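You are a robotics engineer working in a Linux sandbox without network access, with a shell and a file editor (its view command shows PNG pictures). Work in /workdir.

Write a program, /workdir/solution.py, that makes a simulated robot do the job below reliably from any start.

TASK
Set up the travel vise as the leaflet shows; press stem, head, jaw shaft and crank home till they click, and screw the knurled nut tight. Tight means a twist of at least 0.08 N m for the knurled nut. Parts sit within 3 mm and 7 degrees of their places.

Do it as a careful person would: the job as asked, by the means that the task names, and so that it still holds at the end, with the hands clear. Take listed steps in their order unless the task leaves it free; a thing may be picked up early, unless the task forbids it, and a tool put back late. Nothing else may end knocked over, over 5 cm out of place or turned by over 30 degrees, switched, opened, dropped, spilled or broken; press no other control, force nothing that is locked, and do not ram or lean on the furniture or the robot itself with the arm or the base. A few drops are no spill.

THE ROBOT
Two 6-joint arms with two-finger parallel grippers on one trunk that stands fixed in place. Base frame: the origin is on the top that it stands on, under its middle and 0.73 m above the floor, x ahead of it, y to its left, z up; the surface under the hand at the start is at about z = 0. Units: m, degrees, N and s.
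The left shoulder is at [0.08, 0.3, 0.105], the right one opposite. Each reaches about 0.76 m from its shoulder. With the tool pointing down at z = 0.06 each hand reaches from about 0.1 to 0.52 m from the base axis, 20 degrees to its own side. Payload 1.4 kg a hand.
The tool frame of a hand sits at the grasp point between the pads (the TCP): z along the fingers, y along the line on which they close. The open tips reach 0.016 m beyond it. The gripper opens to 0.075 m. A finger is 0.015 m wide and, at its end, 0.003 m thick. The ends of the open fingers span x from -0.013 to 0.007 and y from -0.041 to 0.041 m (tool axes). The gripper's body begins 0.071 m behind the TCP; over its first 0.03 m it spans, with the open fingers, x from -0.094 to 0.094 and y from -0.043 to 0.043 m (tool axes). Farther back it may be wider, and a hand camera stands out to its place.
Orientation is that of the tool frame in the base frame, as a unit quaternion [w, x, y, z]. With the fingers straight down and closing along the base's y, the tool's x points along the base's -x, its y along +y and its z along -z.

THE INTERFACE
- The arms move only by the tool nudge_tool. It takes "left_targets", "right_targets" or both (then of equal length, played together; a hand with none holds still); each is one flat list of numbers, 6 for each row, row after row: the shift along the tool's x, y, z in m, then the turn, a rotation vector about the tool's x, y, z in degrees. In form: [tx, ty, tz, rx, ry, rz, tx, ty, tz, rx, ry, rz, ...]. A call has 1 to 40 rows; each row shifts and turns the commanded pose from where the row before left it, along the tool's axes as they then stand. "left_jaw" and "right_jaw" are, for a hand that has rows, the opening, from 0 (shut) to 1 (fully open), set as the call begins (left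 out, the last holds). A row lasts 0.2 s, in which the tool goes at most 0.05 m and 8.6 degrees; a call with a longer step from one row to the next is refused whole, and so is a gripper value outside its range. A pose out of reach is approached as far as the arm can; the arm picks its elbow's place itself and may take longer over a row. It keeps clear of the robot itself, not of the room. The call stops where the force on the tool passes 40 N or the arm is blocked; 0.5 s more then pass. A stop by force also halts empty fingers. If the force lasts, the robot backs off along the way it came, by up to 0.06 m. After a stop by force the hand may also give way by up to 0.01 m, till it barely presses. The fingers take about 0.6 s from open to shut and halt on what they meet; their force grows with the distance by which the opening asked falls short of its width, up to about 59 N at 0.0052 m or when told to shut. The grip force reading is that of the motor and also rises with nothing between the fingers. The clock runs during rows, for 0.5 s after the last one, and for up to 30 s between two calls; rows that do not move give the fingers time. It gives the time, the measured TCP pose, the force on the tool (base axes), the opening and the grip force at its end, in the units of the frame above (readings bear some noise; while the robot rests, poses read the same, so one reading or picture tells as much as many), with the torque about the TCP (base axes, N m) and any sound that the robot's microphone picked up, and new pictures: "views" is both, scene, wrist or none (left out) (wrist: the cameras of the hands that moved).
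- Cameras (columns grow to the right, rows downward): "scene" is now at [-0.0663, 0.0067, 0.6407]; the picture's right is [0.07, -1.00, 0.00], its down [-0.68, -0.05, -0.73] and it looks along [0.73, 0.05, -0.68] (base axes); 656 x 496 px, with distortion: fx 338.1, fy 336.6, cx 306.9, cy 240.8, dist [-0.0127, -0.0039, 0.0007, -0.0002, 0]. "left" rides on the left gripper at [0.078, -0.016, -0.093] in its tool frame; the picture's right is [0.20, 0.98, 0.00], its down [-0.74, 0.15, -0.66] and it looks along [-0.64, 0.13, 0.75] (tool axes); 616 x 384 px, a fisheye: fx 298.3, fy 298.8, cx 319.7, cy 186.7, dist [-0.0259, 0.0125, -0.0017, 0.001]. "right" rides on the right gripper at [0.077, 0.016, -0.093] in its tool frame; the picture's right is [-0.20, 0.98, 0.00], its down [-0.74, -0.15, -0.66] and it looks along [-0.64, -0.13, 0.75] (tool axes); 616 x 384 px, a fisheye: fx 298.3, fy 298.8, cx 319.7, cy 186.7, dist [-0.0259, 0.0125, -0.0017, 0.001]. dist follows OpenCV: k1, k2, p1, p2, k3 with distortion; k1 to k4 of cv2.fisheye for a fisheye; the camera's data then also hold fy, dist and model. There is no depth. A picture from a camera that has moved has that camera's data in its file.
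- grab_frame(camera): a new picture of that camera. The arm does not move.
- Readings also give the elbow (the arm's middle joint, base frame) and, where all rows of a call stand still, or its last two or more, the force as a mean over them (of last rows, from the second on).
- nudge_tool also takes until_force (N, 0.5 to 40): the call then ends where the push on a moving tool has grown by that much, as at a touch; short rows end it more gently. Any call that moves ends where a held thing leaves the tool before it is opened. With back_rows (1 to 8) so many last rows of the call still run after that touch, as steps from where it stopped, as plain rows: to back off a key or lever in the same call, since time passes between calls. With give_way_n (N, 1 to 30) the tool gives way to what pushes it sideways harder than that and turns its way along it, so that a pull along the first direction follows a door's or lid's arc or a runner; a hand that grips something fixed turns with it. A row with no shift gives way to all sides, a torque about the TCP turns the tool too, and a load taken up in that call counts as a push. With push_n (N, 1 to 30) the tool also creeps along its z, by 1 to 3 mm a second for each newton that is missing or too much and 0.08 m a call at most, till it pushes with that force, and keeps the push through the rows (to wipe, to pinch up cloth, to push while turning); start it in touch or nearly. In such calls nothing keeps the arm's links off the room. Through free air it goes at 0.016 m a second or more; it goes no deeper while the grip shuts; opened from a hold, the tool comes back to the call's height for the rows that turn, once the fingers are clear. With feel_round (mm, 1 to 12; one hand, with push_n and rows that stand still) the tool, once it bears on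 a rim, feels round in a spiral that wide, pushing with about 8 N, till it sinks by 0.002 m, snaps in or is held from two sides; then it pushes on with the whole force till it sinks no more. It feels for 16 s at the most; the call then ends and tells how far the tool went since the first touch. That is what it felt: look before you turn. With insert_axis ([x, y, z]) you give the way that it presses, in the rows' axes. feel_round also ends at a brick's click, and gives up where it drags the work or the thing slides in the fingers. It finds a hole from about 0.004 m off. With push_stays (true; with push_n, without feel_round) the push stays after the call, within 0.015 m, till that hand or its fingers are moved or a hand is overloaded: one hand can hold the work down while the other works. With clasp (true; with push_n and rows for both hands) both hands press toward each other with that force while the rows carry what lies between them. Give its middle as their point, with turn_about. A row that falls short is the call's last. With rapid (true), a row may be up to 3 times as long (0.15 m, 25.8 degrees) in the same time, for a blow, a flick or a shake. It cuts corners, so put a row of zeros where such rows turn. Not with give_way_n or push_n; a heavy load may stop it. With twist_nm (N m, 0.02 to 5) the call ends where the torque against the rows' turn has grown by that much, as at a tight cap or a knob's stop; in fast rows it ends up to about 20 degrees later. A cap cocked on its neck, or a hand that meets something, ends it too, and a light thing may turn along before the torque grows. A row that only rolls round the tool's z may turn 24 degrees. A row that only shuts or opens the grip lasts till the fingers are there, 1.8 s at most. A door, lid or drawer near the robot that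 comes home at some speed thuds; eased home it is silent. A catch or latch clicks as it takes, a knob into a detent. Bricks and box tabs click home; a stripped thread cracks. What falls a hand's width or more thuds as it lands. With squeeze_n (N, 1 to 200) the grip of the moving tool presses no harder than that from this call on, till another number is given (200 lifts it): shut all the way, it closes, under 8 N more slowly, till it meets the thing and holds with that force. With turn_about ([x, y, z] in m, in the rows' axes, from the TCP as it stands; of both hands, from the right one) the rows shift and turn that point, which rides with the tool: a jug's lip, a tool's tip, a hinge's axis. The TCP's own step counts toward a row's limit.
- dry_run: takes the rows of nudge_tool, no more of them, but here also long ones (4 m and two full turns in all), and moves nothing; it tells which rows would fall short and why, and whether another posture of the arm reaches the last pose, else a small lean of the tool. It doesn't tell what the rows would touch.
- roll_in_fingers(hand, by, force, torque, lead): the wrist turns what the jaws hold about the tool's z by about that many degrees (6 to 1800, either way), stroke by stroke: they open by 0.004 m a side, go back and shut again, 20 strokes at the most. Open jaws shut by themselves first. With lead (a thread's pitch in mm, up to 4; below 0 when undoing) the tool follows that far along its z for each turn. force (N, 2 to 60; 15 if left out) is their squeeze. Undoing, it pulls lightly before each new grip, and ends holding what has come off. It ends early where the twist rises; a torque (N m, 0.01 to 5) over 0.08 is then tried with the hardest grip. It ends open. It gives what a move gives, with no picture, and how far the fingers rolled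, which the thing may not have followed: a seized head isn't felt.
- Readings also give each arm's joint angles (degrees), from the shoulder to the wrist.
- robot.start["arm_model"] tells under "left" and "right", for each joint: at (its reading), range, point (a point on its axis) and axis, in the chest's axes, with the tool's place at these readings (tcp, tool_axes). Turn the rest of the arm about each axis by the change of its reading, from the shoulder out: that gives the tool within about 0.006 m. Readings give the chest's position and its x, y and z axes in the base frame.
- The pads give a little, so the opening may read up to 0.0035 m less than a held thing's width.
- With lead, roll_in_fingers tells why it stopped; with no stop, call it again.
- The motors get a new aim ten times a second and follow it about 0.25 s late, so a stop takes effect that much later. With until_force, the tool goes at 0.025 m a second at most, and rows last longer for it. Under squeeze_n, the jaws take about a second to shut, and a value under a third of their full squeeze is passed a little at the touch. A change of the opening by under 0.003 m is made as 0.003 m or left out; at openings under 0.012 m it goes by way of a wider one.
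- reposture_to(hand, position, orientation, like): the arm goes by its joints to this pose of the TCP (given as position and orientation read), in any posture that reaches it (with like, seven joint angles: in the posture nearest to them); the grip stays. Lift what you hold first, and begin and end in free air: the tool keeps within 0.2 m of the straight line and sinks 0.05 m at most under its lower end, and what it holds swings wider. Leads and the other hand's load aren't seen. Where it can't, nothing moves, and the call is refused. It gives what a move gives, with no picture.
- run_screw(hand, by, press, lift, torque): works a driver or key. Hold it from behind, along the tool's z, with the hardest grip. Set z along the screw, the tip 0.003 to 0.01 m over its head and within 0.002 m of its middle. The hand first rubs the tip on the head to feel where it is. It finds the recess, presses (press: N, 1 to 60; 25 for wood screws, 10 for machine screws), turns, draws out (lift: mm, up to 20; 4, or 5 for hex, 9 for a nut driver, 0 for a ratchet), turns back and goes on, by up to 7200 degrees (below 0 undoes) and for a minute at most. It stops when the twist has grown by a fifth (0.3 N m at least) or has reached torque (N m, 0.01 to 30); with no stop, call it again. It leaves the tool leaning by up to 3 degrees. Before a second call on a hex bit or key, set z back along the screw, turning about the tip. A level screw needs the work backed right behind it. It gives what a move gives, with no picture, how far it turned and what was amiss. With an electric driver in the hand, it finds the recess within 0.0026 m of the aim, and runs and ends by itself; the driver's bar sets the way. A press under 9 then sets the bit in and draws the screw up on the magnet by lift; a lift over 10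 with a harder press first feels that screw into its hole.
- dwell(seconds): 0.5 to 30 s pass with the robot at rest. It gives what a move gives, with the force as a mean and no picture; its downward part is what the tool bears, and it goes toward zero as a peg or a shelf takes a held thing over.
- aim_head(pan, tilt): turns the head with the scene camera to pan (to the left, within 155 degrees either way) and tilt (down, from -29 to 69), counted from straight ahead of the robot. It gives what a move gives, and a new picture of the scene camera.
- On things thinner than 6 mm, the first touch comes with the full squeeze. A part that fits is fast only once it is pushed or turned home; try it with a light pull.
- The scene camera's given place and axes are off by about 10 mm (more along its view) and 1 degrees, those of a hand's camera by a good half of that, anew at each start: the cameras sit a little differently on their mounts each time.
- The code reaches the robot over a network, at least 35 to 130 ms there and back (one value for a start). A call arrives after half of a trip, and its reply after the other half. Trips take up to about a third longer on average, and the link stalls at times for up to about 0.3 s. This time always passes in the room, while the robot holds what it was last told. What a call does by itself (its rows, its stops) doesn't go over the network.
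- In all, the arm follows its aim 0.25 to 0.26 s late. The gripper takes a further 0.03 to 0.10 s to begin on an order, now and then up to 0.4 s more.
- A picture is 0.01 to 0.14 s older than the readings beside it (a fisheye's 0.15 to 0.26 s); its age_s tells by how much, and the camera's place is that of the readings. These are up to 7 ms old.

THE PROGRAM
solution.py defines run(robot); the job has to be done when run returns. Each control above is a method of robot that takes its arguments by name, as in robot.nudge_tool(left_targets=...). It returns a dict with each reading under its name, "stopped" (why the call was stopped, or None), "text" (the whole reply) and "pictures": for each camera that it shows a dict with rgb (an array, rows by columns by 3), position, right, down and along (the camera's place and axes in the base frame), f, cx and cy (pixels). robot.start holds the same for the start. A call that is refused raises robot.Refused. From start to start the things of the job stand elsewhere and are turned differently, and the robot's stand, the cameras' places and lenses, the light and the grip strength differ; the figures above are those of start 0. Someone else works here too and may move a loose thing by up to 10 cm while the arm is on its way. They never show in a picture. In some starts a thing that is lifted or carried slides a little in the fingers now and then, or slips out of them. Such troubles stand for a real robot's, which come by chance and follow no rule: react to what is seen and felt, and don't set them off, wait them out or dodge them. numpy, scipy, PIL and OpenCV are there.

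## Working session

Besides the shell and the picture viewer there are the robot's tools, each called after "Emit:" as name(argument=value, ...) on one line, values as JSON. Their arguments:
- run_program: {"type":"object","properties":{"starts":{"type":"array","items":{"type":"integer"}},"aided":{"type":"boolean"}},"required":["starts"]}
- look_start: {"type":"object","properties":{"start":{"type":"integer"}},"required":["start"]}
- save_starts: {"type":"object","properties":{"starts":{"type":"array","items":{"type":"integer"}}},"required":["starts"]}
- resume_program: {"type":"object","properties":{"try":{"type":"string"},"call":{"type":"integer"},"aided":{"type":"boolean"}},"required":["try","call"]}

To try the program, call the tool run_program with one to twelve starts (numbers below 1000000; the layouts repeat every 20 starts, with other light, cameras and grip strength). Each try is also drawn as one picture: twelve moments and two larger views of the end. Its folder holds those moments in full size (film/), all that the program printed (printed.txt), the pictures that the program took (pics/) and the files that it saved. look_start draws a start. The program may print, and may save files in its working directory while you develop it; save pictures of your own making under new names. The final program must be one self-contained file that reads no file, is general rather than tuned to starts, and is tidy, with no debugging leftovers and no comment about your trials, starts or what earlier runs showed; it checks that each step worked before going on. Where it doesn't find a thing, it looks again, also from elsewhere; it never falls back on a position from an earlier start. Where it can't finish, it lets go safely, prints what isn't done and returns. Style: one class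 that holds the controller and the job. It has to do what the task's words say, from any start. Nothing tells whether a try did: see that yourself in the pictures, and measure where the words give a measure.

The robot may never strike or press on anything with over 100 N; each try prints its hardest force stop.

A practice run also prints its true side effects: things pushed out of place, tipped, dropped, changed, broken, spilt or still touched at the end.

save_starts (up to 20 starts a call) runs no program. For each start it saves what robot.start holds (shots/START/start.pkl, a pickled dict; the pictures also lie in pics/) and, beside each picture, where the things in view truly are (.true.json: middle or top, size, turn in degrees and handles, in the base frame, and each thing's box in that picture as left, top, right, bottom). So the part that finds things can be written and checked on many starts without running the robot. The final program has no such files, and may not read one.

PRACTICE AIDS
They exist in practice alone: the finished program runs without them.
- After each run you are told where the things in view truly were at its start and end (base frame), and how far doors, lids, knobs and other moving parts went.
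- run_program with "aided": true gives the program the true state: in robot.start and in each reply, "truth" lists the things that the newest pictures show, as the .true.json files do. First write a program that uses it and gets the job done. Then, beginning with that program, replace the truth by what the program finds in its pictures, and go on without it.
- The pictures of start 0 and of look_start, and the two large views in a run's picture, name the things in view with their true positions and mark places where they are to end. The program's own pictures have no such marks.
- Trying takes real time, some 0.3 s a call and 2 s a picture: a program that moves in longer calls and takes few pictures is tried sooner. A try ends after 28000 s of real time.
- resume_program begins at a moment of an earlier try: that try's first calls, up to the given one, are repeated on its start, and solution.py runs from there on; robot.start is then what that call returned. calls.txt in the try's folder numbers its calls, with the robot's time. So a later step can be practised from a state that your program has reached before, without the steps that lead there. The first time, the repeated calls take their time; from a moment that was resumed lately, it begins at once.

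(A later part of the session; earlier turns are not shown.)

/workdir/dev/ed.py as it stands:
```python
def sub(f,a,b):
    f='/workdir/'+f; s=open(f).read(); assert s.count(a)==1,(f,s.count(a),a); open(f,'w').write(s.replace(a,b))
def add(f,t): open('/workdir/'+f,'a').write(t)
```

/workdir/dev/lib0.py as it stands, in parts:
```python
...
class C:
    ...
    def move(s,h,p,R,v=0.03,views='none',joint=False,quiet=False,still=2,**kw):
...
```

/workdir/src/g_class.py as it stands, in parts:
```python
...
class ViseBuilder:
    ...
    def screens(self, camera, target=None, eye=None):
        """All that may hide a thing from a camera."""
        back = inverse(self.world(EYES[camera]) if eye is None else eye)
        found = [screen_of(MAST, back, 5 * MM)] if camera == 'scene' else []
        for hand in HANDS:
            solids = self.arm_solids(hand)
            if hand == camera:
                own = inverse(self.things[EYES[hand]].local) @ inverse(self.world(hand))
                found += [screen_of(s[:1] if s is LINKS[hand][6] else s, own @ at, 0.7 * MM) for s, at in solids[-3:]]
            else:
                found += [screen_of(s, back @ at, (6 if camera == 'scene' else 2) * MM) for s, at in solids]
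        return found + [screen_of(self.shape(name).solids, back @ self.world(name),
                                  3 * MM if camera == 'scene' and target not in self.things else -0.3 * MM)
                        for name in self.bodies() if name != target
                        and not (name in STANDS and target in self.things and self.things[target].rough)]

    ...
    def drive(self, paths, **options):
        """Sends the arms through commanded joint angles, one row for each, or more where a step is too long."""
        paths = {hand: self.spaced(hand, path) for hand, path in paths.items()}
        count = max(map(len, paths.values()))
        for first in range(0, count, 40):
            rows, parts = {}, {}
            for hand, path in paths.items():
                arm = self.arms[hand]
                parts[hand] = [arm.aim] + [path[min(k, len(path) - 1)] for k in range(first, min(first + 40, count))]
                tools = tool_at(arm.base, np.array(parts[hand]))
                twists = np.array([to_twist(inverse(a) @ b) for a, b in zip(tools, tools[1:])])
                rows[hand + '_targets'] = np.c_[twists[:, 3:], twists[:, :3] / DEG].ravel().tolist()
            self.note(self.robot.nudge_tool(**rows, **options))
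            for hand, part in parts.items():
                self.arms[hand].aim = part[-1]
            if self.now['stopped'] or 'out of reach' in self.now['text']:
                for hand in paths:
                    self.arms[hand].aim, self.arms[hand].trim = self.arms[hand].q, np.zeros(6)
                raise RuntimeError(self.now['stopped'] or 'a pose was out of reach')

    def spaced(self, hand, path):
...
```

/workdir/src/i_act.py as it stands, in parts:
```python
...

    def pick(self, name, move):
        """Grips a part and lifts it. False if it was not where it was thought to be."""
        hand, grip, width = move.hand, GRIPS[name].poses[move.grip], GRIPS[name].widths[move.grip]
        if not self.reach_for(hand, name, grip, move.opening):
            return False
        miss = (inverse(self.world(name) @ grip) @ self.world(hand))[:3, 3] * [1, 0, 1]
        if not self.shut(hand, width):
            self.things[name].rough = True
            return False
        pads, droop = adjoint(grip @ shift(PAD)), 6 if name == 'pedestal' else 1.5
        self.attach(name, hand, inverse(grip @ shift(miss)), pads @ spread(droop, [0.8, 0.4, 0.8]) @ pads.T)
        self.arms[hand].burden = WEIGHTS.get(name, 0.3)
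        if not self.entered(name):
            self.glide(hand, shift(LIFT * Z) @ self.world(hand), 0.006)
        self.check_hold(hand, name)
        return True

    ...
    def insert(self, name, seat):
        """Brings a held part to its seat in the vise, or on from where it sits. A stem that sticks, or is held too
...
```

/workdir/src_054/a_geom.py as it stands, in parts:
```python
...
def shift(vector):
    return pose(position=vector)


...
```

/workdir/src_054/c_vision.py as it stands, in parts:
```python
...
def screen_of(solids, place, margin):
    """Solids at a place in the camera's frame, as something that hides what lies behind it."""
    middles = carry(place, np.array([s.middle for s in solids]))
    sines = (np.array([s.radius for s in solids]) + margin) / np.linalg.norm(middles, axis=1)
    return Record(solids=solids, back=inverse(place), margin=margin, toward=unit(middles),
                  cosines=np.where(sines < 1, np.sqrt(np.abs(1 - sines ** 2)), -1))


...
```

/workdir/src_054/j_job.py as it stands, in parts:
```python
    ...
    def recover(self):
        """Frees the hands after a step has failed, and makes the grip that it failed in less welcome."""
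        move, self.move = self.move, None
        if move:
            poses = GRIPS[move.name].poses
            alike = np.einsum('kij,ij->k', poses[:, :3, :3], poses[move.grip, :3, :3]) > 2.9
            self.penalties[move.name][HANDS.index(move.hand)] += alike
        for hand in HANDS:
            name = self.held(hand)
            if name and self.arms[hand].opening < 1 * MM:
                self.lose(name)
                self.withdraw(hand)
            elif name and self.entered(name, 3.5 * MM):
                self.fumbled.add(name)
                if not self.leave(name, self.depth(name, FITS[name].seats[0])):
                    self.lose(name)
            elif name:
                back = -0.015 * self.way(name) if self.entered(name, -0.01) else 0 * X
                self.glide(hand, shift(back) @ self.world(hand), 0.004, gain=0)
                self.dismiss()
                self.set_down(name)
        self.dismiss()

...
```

```bash
cd /workdir && grep -h "out of reach" runs/0[45]*/log.txt | grep -v TROUBLE | cut -c1-260 | sed 's/# [0-9]* nudge_tool None//' | sort | uniq | head -20; python - <<'E'
import sys; sys.path.insert(0,'dev')
from ed import *
sub('src/g_class.py','''            if self.now['stopped'] or 'out of reach' in self.now['text']:
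                for hand in paths:
                    self.arms[hand].aim, self.arms[hand].trim = self.arms[hand].q, np.zeros(6)
                raise RuntimeError(self.now['stopped'] or 'a pose was out of reach')
''','''            shortfalls = re.findall(r'short by ([\\d.]+) m and ([\\d.]+) deg', self.now['text'])
            if self.now['stopped'] or 'out of reach' in self.now['text']:
                for hand in paths:
                    self.arms[hand].aim, self.arms[hand].trim = self.arms[hand].q, np.zeros(6)
                if self.now['stopped'] or not shortfalls or (np.array(shortfalls, float) > (0.008, 3)).any():
                    raise RuntimeError(self.now['stopped'] or 'a pose was out of reach')
''')
sub('src/g_class.py',"screen_of(MAST, back, 5 * MM)","screen_of(MAST + MOUNTS, back, 8 * MM)")
E
```

```text
    left hand out of reach, approached as far as the arm can: row 1 (row 1: the arm would meet the robot's body; short by 0.004 m and 0.0 degrees)
    left hand out of reach, approached as far as the arm can: row 1 (row 1: the arm would meet the robot's body; short by 0.007 m and 0.0 degrees)
    left hand out of reach, approached as far as the arm can: row 3 (row 3: joint 4 at its end (1 is at the shoulder); short by 0.011 m and 3.0 degrees)
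    left hand out of reach, approached as far as the arm can: row 3 (row 3: the arm would meet the robot's body; short by 0.004 m and 0.0 degrees)
    left hand out of reach, approached as far as the arm can: row 5 (row 5: the arm would meet the robot's body; short by 0.006 m and 3.0 degrees)
    right hand out of reach, approached as far as the arm can: row 1 (row 1: joint 4 at its end (1 is at the shoulder); short by 0.005 m and 0.0 degrees)
    right hand out of reach, approached as far as the arm can: row 1 (row 1: joint 4 at its end (1 is at the shoulder); short by 0.005 m and 1.0 degrees)
    right hand out of reach, approached as far as the arm can: row 1 (row 1: joint 4 at its end (1 is at the shoulder); short by 0.006 m and 2.0 degrees)
    right hand out of reach, approached as far as the arm can: row 1 (row 1: joint 4 at its end (1 is at the shoulder); short by 0.008 m and 2.0 degrees)
    right hand out of reach, approached as far as the arm can: row 1 (row 1: joint 4, 6 at its end (1 is at the shoulder); short by 0.004 m and 1.0 degrees)
    right hand out of reach, approached as far as the arm can: row 1 (row 1: joint 4, 6 at its end (1 is at the shoulder); short by 0.006 m and 1.0 degrees)
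    right hand out of reach, approached as far as the arm can: row 1 (row 1: joint 4, 6 at its end (1 is at the shoulder); short by 0.007 m and 1.0 degrees)
    right hand out of reach, approached as far as the arm can: row 1 (row 1: joint 4, 6 at its end (1 is at the shoulder); short by 0.007 m and 2.0 degrees)
    right hand out of reach, approached as far as the arm can: row 1 (row 1: joint 4, 6 at its end (1 is at the shoulder); short by 0.008 m and 1.0 degrees)
    right hand out of reach, approached as far as the arm can: row 1 (row 1: joint 4, 6 at its end (1 is at the shoulder); short by 0.009 m and 1.0 degrees)
    right hand out of reach, approached as far as the arm can: row 1 (row 1: joint 4, 6 at its end (1 is at the shoulder); short by 0.009 m and 2.0 degrees)
    right hand out of reach, approached as far as the arm can: row 1 (row 1: the arm can't take that pose from this posture; short by 0.0 m and 3.0 degrees)
    right hand out of reach, approached as far as the arm can: row 1 (row 1: the arm would meet the robot's body; short by 0.003 m and 1.0 degrees)
    right hand out of reach, approached as far as the arm can: row 2 (row 2: joint 4 at its end (1 is at the shoulder); short by 0.009 m and 3.0 degrees)
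    right hand out of reach, approached as far as the arm can: row 27 (row 27: joint 4, 6 at its end (1 is at the shoulder); short by 0.005 m and 2.0 degrees)
```

Emit:
resume_program(try="runs/054_start51", call=988, aided=true)

```text
start 51: the program ran to its end; ended at 1925 s after 290 calls; force stops 0; side effects: none; picture: runs/059_start51/film.png
truly, at the start (base frame, m): vise pedestal middle [0.404, -0.166, 0.016], turned 89.0 degrees; brass sleeve middle [0.479, -0.255, 0.018], turned 107.0 degrees; bobbin rest middle [0.207, -0.088, 0.023], turned 22.0 degrees; sight screen middle [0.381, -0.377, 0.033], turned -33.0 degrees; square stem middle [0.485, 0.07, 0.06], turned -90.0 degrees; vise head middle [0.465, -0.017, 0.011], turned -89.0 degrees; jaw shaft middle [0.305, -0.13, 0.024], turned 90.0 degrees; rotary crank middle [0.409, 0.1, 0.008], turned 29.0 degrees; knurled nut middle [0.349, -0.029, 0.007], turned 157.0 degrees; planet gear middle [0.405, 0.29, 0.006], turned -44.0 degrees; sun gear middle [0.39, 0.215, 0.021], turned -80.0 degrees; crank arm middle [0.314, 0.297, 0.009], turned -102.0 degrees; planet gear middle [0.485, 0.305, 0.006], turned -90.0 degrees; planet gear middle [0.475, 0.225, 0.006], turned -67.0 degrees; crank knob middle [0.318, 0.212, 0.01], turned -90.0 degrees; pin cap middle [0.303, 0.39, 0.006], turned -90.0 degrees
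truly, at the end (base frame, m): vise pedestal middle [0.184, -0.094, 0.016], turned -70.0 degrees; brass sleeve middle [0.172, -0.061, 0.05], turned -160.0 degrees; bobbin rest middle [0.194, -0.121, 0.089], turned -70.0 degrees; sight screen middle [0.209, -0.108, 0.113], turned -70.0 degrees; vise head middle [0.172, -0.061, 0.129], turned -72.0 degrees; jaw shaft middle [0.182, -0.092, 0.134], turned -161.0 degrees; rotary crank middle [0.162, -0.03, 0.121], turned 89.0 degrees; knurled nut middle [0.172, -0.062, 0.151], turned -143.0 degrees; pin cap middle [0.303, 0.39, 0.006], turned -90.0 degrees; pin cap middle [0.299, 0.445, 0.006], turned -90.0 degrees; crank arm middle [0.314, 0.297, 0.009], turned -102.0 degrees; gear base middle [0.41, 0.44, 0.018], turned -90.0 degrees; planet gear middle [0.405, 0.29, 0.006], turned -44.0 degrees; crank knob middle [0.318, 0.212, 0.01], turned -90.0 degrees; sun gear middle [0.39, 0.215, 0.021], turned -80.0 degrees; planet gear middle [0.485, 0.305, 0.006], turned -90.0 degrees
```

Emit:
resume_program(try="runs/054_start52", call=976, aided=true)

```text
start 52: the program ran to its end; ended at 1782 s after 352 calls; force stops 0; side effects: none; picture: runs/060_start52/film.png
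truly, at the start (base frame, m): vise pedestal middle [0.419, -0.216, 0.016], turned 138.0 degrees; brass sleeve middle [0.44, 0.035, 0.018], turned -139.0 degrees; bobbin rest middle [0.245, -0.36, 0.023], turned -105.0 degrees; sight screen middle [0.443, -0.441, 0.033], turned 156.0 degrees; square stem middle [0.485, -0.03, 0.06], turned -90.0 degrees; vise head middle [0.226, -0.173, 0.011], turned 175.0 degrees; jaw shaft middle [0.305, -0.23, 0.024], turned 90.0 degrees; rotary crank middle [0.252, -0.031, 0.008], turned 78.0 degrees; knurled nut middle [0.586, 0.026, 0.007], turned -75.0 degrees; gear base middle [0.41, 0.34, 0.018], turned -90.0 degrees; pin cap middle [0.303, 0.29, 0.006], turned -90.0 degrees; planet gear middle [0.405, 0.19, 0.006], turned -44.0 degrees; pin cap middle [0.299, 0.345, 0.006], turned -90.0 degrees; planet gear middle [0.485, 0.205, 0.006], turned -90.0 degrees; crank arm middle [0.314, 0.197, 0.009], turned -102.0 degrees; sun gear middle [0.39, 0.115, 0.021], turned -80.0 degrees
truly, at the end (base frame, m): vise pedestal middle [0.194, -0.092, 0.016], turned -75.0 degrees; brass sleeve middle [0.185, -0.059, 0.05], turned -165.0 degrees; bobbin rest middle [0.201, -0.121, 0.089], turned -76.0 degrees; sight screen middle [0.218, -0.109, 0.113], turned -76.0 degrees; square stem middle [0.185, -0.059, 0.066], turned -165.0 degrees; vise head middle [0.185, -0.059, 0.129], turned -75.0 degrees; jaw shaft middle [0.193, -0.09, 0.134], turned -170.0 degrees; rotary crank middle [0.321, -0.006, 0.012], turned -150.0 degrees; knurled nut middle [0.586, 0.026, 0.007], turned -75.0 degrees; pin cap middle [0.299, 0.345, 0.006], turned -90.0 degrees; pin cap middle [0.303, 0.29, 0.006], turned -90.0 degrees; planet carrier middle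 [0.328, 0.508, 0.004], turned -65.0 degrees; gear base middle [0.41, 0.34, 0.018], turned -90.0 degrees; crank knob middle [0.318, 0.112, 0.01], turned -90.0 degrees; crank arm middle [0.314, 0.197, 0.009], turned -102.0 degrees; sun gear middle [0.39, 0.115, 0.021], turned -80.0 degrees
trouble: the shaft could not be taken
trouble: the shaft could not be taken
```

```bash
cd /workdir && grep -v "^ look" runs/060_start52/log.txt | cut -c1-200 | head -50; echo; grep -v "^ look" runs/059_start51/log.txt | cut -c1-200 | head -20
```

```text
 spot 980 scene shaft True shaf 50 d2.4,1.0 at [516.8, 136.4, 24.0] yaw -90.0 err [211.8, 387.4, 2.0] tyaw -90.0 tilt 90 2.3s
 spot 982 left shaft False None at [516.8, 136.4, 24.0] yaw -90.0 err [211.8, 387.4, 2.0] tyaw -90.0 tilt 90 0.8s
 spot 982 left shaft False None at [516.8, 136.4, 24.0] yaw -90.0 err [211.8, 387.4, 2.0] tyaw -90.0 tilt 90 1.9s
 spot 984 left shaft False None at [516.8, 136.4, 24.0] yaw -90.0 err [211.8, 387.4, 2.0] tyaw -90.0 tilt 90 0.8s
 spot 984 left shaft False None at [516.8, 136.4, 24.0] yaw -90.0 err [211.8, 387.4, 2.0] tyaw -90.0 tilt 90 1.4s
 spot 985 scene shaft True shaf 58 d0.6,0.3 at [309.5, -256.0, 8.7] yaw -85.4 err [4.5, -5.0, -13.3] tyaw -90.0 tilt 90 2.6s
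 spot 987 right shaft True shaf 60 d6.7,7.9 at [309.9, -250.7, 12.1] yaw -91.8 err [4.9, 0.3, -9.9] tyaw -90.0 tilt 90 0.6s
PLAN shaft right grip 29 seat 0 cost 0.2 open 38 q [2.0, -1.0, 128.0, 51.0, 65.0, -86.0] -> [47.0, -16.0, 114.0, 65.0, 66.0, -54.0] [192.0, -79.0, 135.0] [0.01 0.   1.  ] 0.0s
 jaw 1001 right 0 -> 25.3 55.3
 spot 1005 right shaft True shaf 77 d1.2,0.2 at [305.0, -248.7, 19.6] yaw -88.6 err [0.0, 2.3, -2.4] tyaw -90.0 tilt 90 0.6s
PLAN shaft right grip 29 seat 0 cost 0.4 open 38 q [-2.0, -2.0, 128.0, 54.0, 59.0, -94.0] -> [47.0, -16.0, 114.0, 65.0, 66.0, -54.0] [192.0, -79.0, 135.0] [0.01 0.   1.  ] 0.0s
 jaw 1014 right 0 -> 25.0 54.8
 spot 1018 right shaft True shaf 75 d1.2,0.3 at [305.3, -248.9, 19.6] yaw -88.7 err [0.3, 2.1, -2.4] tyaw -90.0 tilt 90 0.6s
PLAN shaft right grip 29 seat 0 cost 0.4 open 38 q [-2.0, -1.0, 128.0, 55.0, 59.0, -94.0] -> [47.0, -16.0, 114.0, 65.0, 66.0, -54.0] [192.0, -79.0, 135.0] [0.01 0.   1.  ] 0.0s
 jaw 1032 right 0 -> 25.0 54.8
 spot 1036 right shaft True shaf 74 d0.6,0.1 at [305.3, -248.9, 19.8] yaw -88.6 err [0.3, 2.1, -2.2] tyaw -90.0 tilt 90 0.6s
PLAN shaft right grip 29 seat 0 cost 0.4 open 38 q [-2.0, -1.0, 128.0, 55.0, 59.0, -94.0] -> [47.0, -16.0, 114.0, 65.0, 66.0, -54.0] [192.0, -79.0, 135.0] [0.01 0.   1.  ] 0.0s
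 jaw 1045 right 0 -> 25.0 54.7
 spot 1049 right shaft True shaf 76 d0.9,0.2 at [305.4, -248.9, 19.7] yaw -88.6 err [0.4, 2.1, -2.3] tyaw -90.0 tilt 90 0.6s
PLAN shaft right grip 29 seat 0 cost 0.4 open 38 q [-2.0, -1.0, 128.0, 55.0, 59.0, -94.0] -> [47.0, -16.0, 114.0, 65.0, 66.0, -54.0] [192.0, -79.0, 135.0] [0.01 0.   1.  ] 0.0s
 jaw 1059 right 0 -> 25.0 55.1
 spot 1063 right shaft True shaf 77 at [305.3, -248.9, 19.8] yaw -88.7 err [0.3, 2.1, -2.2] tyaw -90.0 tilt 90 0.6s
PLAN shaft right grip 29 seat 0 cost 0.4 open 38 q [-2.0, -0.0, 127.0, 55.0, 59.0, -94.0] -> [47.0, -16.0, 114.0, 65.0, 66.0, -54.0] [192.0, -79.0, 135.0] [0.01 0.   1.  ] 0.0s
 jaw 1075 right 0 -> 25.0 55.5
 spot 1079 right shaft True shaf 76 d0.5,0.1 at [305.3, -248.9, 19.8] yaw -88.7 err [0.3, 2.1, -2.2] tyaw -90.0 tilt 90 0.6s
PLAN shaft right grip 29 seat 0 cost 0.4 open 38 q [-2.0, -0.0, 127.0, 55.0, 59.0, -94.0] -> [47.0, -16.0, 114.0, 65.0, 66.0, -54.0] [192.0, -79.0, 135.0] [0.01 0.   1.  ] 0.0s
 jaw 1088 right 0 -> 25.0 54.6
 spot 1092 right shaft True shaf 79 d0.7,0.1 at [305.3, -248.8, 19.8] yaw -88.7 err [0.3, 2.2, -2.2] tyaw -90.0 tilt 90 0.5s
PLAN shaft right grip 29 seat 0 cost 0.4 open 38 q [-2.0, -0.0, 127.0, 55.0, 59.0, -94.0] -> [47.0, -16.0, 114.0, 65.0, 66.0, -54.0] [192.0, -79.0, 135.0] [0.01 0.   1.  ] 0.0s
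 jaw 1101 right 0 -> 25.0 55.0
TROUBLE 1103 the shaft could not be taken fetch < mount
== checkpoint t1103 call 1103 t 1538.8 offs [[0.5, 0.2, 0.6, 0.2, -0.4, -1.4], [-0.5, 0.7, -0.7, 0.8, -0.8, 0.3]]
 spot 1105 right shaft True shaf 77 at [305.2, -248.7, 19.9] yaw -88.7 err [0.2, 2.3, -2.1] tyaw -90.0 tilt 90 0.5s
PLAN shaft right grip 51 seat 2 cost 1.1 open 38 q [-4.0, -29.0, 156.0, 26.0, 57.0, -95.0] -> [47.0, -16.0, 114.0, 65.0, 66.0, -54.0] [192.0, -79.0, 135.0] [ 0.01 -0.5   0.87] 0.0s
 jaw 1115 right 0 -> 29.5 55.3
 spot 1119 right shaft True shaf 76 at [305.5, -248.8, 19.9] yaw -88.6 err [0.5, 2.2, -2.1] tyaw -90.0 tilt 90 0.6s
PLAN shaft right grip 51 seat 2 cost 1.1 open 38 q [-4.0, -29.0, 156.0, 26.0, 57.0, -95.0] -> [47.0, -16.0, 114.0, 65.0, 66.0, -54.0] [192.0, -79.0, 135.0] [ 0.01 -0.5   0.87] 0.0s
 jaw 1133 right 0 -> 30.0 54.6
 spot 1137 right shaft True shaf 76 d0.9,0.1 at [305.7, -248.9, 19.9] yaw -88.5 err [0.7, 2.1, -2.1] tyaw -90.0 tilt 90 0.6s
PLAN shaft right grip 51 seat 2 cost 1.1 open 38 q [-4.0, -29.0, 156.0, 26.0, 57.0, -95.0] -> [47.0, -16.0, 114.0, 65.0, 66.0, -54.0] [192.0, -79.0, 135.0] [ 0.01 -0.5   0.87] 0.0s
 jaw 1147 right 0 -> 30.0 54.8
 spot 1151 right shaft True shaf 75 d0.5,0.1 at [305.9, -249.0, 19.9] yaw -88.5 err [0.9, 2.0, -2.1] tyaw -90.0 tilt 90 0.6s
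PLAN shaft right grip 51 seat 2 cost 1.1 open 38 q [-4.0, -29.0, 156.0, 26.0, 56.0, -95.0] -> [47.0, -16.0, 114.0, 65.0, 66.0, -54.0] [192.0, -79.0, 135.0] [ 0.01 -0.5   0.87] 0.0s
 jaw 1164 right 0 -> 30.0 55.2
 spot 1168 right shaft True shaf 78 d0.8,0.1 at [305.9, -249.0, 19.9] yaw -88.4 err [0.9, 2.0, -2.1] tyaw -90.0 tilt 90 0.6s
PLAN shaft right grip 51 seat 2 cost 1.1 open 38 q [-4.0, -29.0, 156.0, 26.0, 56.0, -95.0] -> [47.0, -16.0, 114.0, 65.0, 66.0, -54.0] [192.0, -79.0, 135.0] [ 0.01 -0.5   0.87] 0.0s
 jaw 1182 right 0 -> 30.0 54.9
 spot 1186 right shaft True shaf 76 d1.1,0.2 at [305.9, -249.0, 19.9] yaw -88.4 err [0.9, 2.0, -2.1] tyaw -90.0 tilt 90 0.6s
PLAN shaft right grip 51 seat 2 cost 1.1 open 38 q [-4.0, -29.0, 156.0, 26.0, 56.0, -95.0] -> [47.0, -16.0, 114.0, 65.0, 66.0, -54.0] [192.0, -79.0, 135.0] [ 0.01 -0.5   0.87] 0.0s
 jaw 1195 right 0 -> 30.0 55.4

PLAN nut NONE
 settle 996 1002 [0.1, -0.9, -0.0, 0.5, 0.4, -4.8]
 jaw 1003 right 0 -> 17.0 35.1
 spot 1023 left nut True nut 90 d0.9,0.5 at [373.6, 46.6, 6.4] yaw -3.4 err [-8.4, 4.6, -0.6] tyaw 135.0 tilt 0 0.2s
ORIENT 1025 [-0.  0.  1.] [-0.  0.  1.] at [373.9, 46.3, 6.0] yaw -2.6 err [-8.1, 4.3, -1.0] tyaw 135.0 tilt 0
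PLAN nut right grip 376 seat 7 cost 0.6 open 42 q [50.0, 43.0, 69.0, 60.0, 109.0, 66.0] -> [66.0, -12.0, 105.0, 65.0, 90.0, 0.0] [167.0, -60.0, 148.0] [0.01 0.   1.  ] 0.2s
 jaw 1039 right 0 -> 16.7 59.8
== checkpoint nutheld call 1041 t 1555.4 offs [[1.4, 0.5, -0.1, 3.7, -1.1, -3.0], [1.2, 0.9, -1.1, 1.1, 0.8, -1.3]]
  1068 feed 5.0 at 5.0 side [0.3, -0.7] rot [0.2, 0.1, -0.1]
  thread True -80:3.7 80:3.8 80:4.0 80:4.3
  screw 113 steps range -80.0..80.0 T 0.040+-0.021 first [ 6.  4. -1.  2.  3.  3.  3.  0.] last [ 3.  4.  3.  7. 10. 33. 23. 24. -9.] L 0.54+-0.19 [ 0.8  0.7  0.7  1.2  1.3  2.2  1.4  1.4 -0.1]
  1278 left True at 0.2 side [0.0, 0.3] rot [0.1, -0.3, 0.1]
STEP nut True at [167.9, -60.9, 154.4] yaw -69.7 err [-4.1, 1.1, 3.4] tyaw -143.0 tilt 1
== checkpoint nut call 1278 t 1925.2 offs [[1.4, 0.5, -0.1, 3.8, -1.1, -3.1], [1.2, 0.9, -1.1, 1.1, 0.8, -1.3]]
```

```bash
cd /workdir && python - <<'E'
import sys; sys.path.insert(0,'dev')
from ed import *
sub('src/j_job.py','''        move, self.move = self.move, None
        if move:
            poses = GRIPS[move.name].poses
            alike = np.einsum('kij,ij->k', poses[:, :3, :3], poses[move.grip, :3, :3]) > 2.9
            self.penalties[move.name][HANDS.index(move.hand)] += alike
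''','''        if self.move:
            self.spurn(self.move)
            self.move = None
''')
sub('src/i_act.py','''            self.things[name].rough = True
            return False
        pads, droop''','''            self.things[name].rough = True
            self.spurn(move)
            return False
        pads, droop''')
sub('src/i_act.py','''    def pick(self, name, move):''','''    def spurn(self, move):
        """Makes the grips less welcome that are turned like the one that a move failed in, or close on the same place."""
        poses = GRIPS[move.name].poses @ shift(PAD)
        alike = np.einsum('kij,ij->k', poses[:, :3, :3], poses[move.grip, :3, :3]) > 2.9
        near = np.linalg.norm(poses[:, :3, 3] - poses[move.grip, :3, 3], axis=1) < 5 * MM
        self.penalties[move.name][HANDS.index(move.hand)] += alike + 0.2 * near

    def pick(self, name, move):''')
E
cat dev/full.sh dev/rdrop.sh dev/sum.py; cat > dev/final.sh <<'E'
#!/bin/bash
# builds the stand-alone program
cd /workdir; cat src/[a-z]_*.py > solution.py; python -m py_compile solution.py && wc -l solution.py
E
bash dev/final.sh
```

```text
#!/bin/bash
cat > /workdir/solution.py <<'F'
import sys; sys.path.insert(0,'/workdir/dev')
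from hooks import *
def run(robot):
    try: begin(robot).build()
    except Exception:
        import traceback; log(traceback.format_exc())
F
#!/bin/bash
# rdrop.sh K SEED: K random forced drops a start
cat > /workdir/solution.py <<G
import sys; sys.path.insert(0,'/workdir/dev')
from hooks import *
def run(robot):
    s=int(os.getcwd().split('start')[-1]); r=np.random.default_rng(s); names=['pedestal',*FITS]
    j=begin(robot); j.drops={names[(s*$1+k)%9]:[r.uniform(.3,1)] for k in range($1)}; log('drops',j.drops)
    j.build()
G
"""sum.py [N runs | run ids]: compact summary of the last runs"""
import sys,glob,re,os
runs=sorted(glob.glob('/workdir/runs/*')); a=sys.argv[1:] or ['1']
runs=runs[-int(a[0]):] if len(a[0])<3 else [r for r in runs if os.path.basename(r)[:3] in a]
for r in runs:
    out=[]; line=''; t0=0; n0=0
    for l in open(r+'/log.txt'):
        w=l.split()
        if not w: continue
        if w[0]=='PLAN': line+=' '+(w[2][0].upper()+('>' if w[6]=='None' else '') if w[2]!='NONE' else 'NONE')
        elif w[0]=='route' and w[2]=='None': line+='~'
        elif w[0]=='PERCH': line+=' perch'+w[3][0]
        elif w[0]=='high': line+=' high'+w[2]
        elif 'seek' in w[:2]: line+=' seek'
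        elif w[0]=='thread': line+=' thread'+w[1][0]
        elif w[0]=='screw': line+=' '+' '.join(w[:3])+' '+re.search(r'last \[(.*?)\]',l)[1].replace('.','').replace('  ',' ')[-20:]
        elif len(w)>1 and w[1]=='press': line+=' '+re.findall(r'\d+N',l)[-1]
        elif len(w)>1 and w[1]=='left' and w[0].isdigit(): line+=f' [{w[2][0]}{w[4]}]'
        elif w[0]=='spot' and w[4]=='False': line+='?'
        elif w[0]=='#' and 'thud' in l: line+=' THUD'
        elif w[0]=='TROUBLE': line+='\n   !! '+l[8:].strip().replace('; the commanded pose is now the measured one','')[:170]+'\n   '
        elif w[0]=='STEP': step=w[1][:6]+('' if w[2]=='True' else ' FAILED')
        elif w[0]=='==' and w[2] in('overview','set_pedestal','stem','sleeve','rest','screen','head','shaft','crank','nut','clear_hands'):
            n=int(w[4]); out.append(f'{line.strip()} ={w[2][:6]}({n-n0})' if line else ''); line=''; n0=n
        elif 'Error' in l or 'File' in l: line+='\n'+l.rstrip()[:150]
    print(os.path.basename(r),'; '.join(o for o in out if o),line)
2335 solution.py
```

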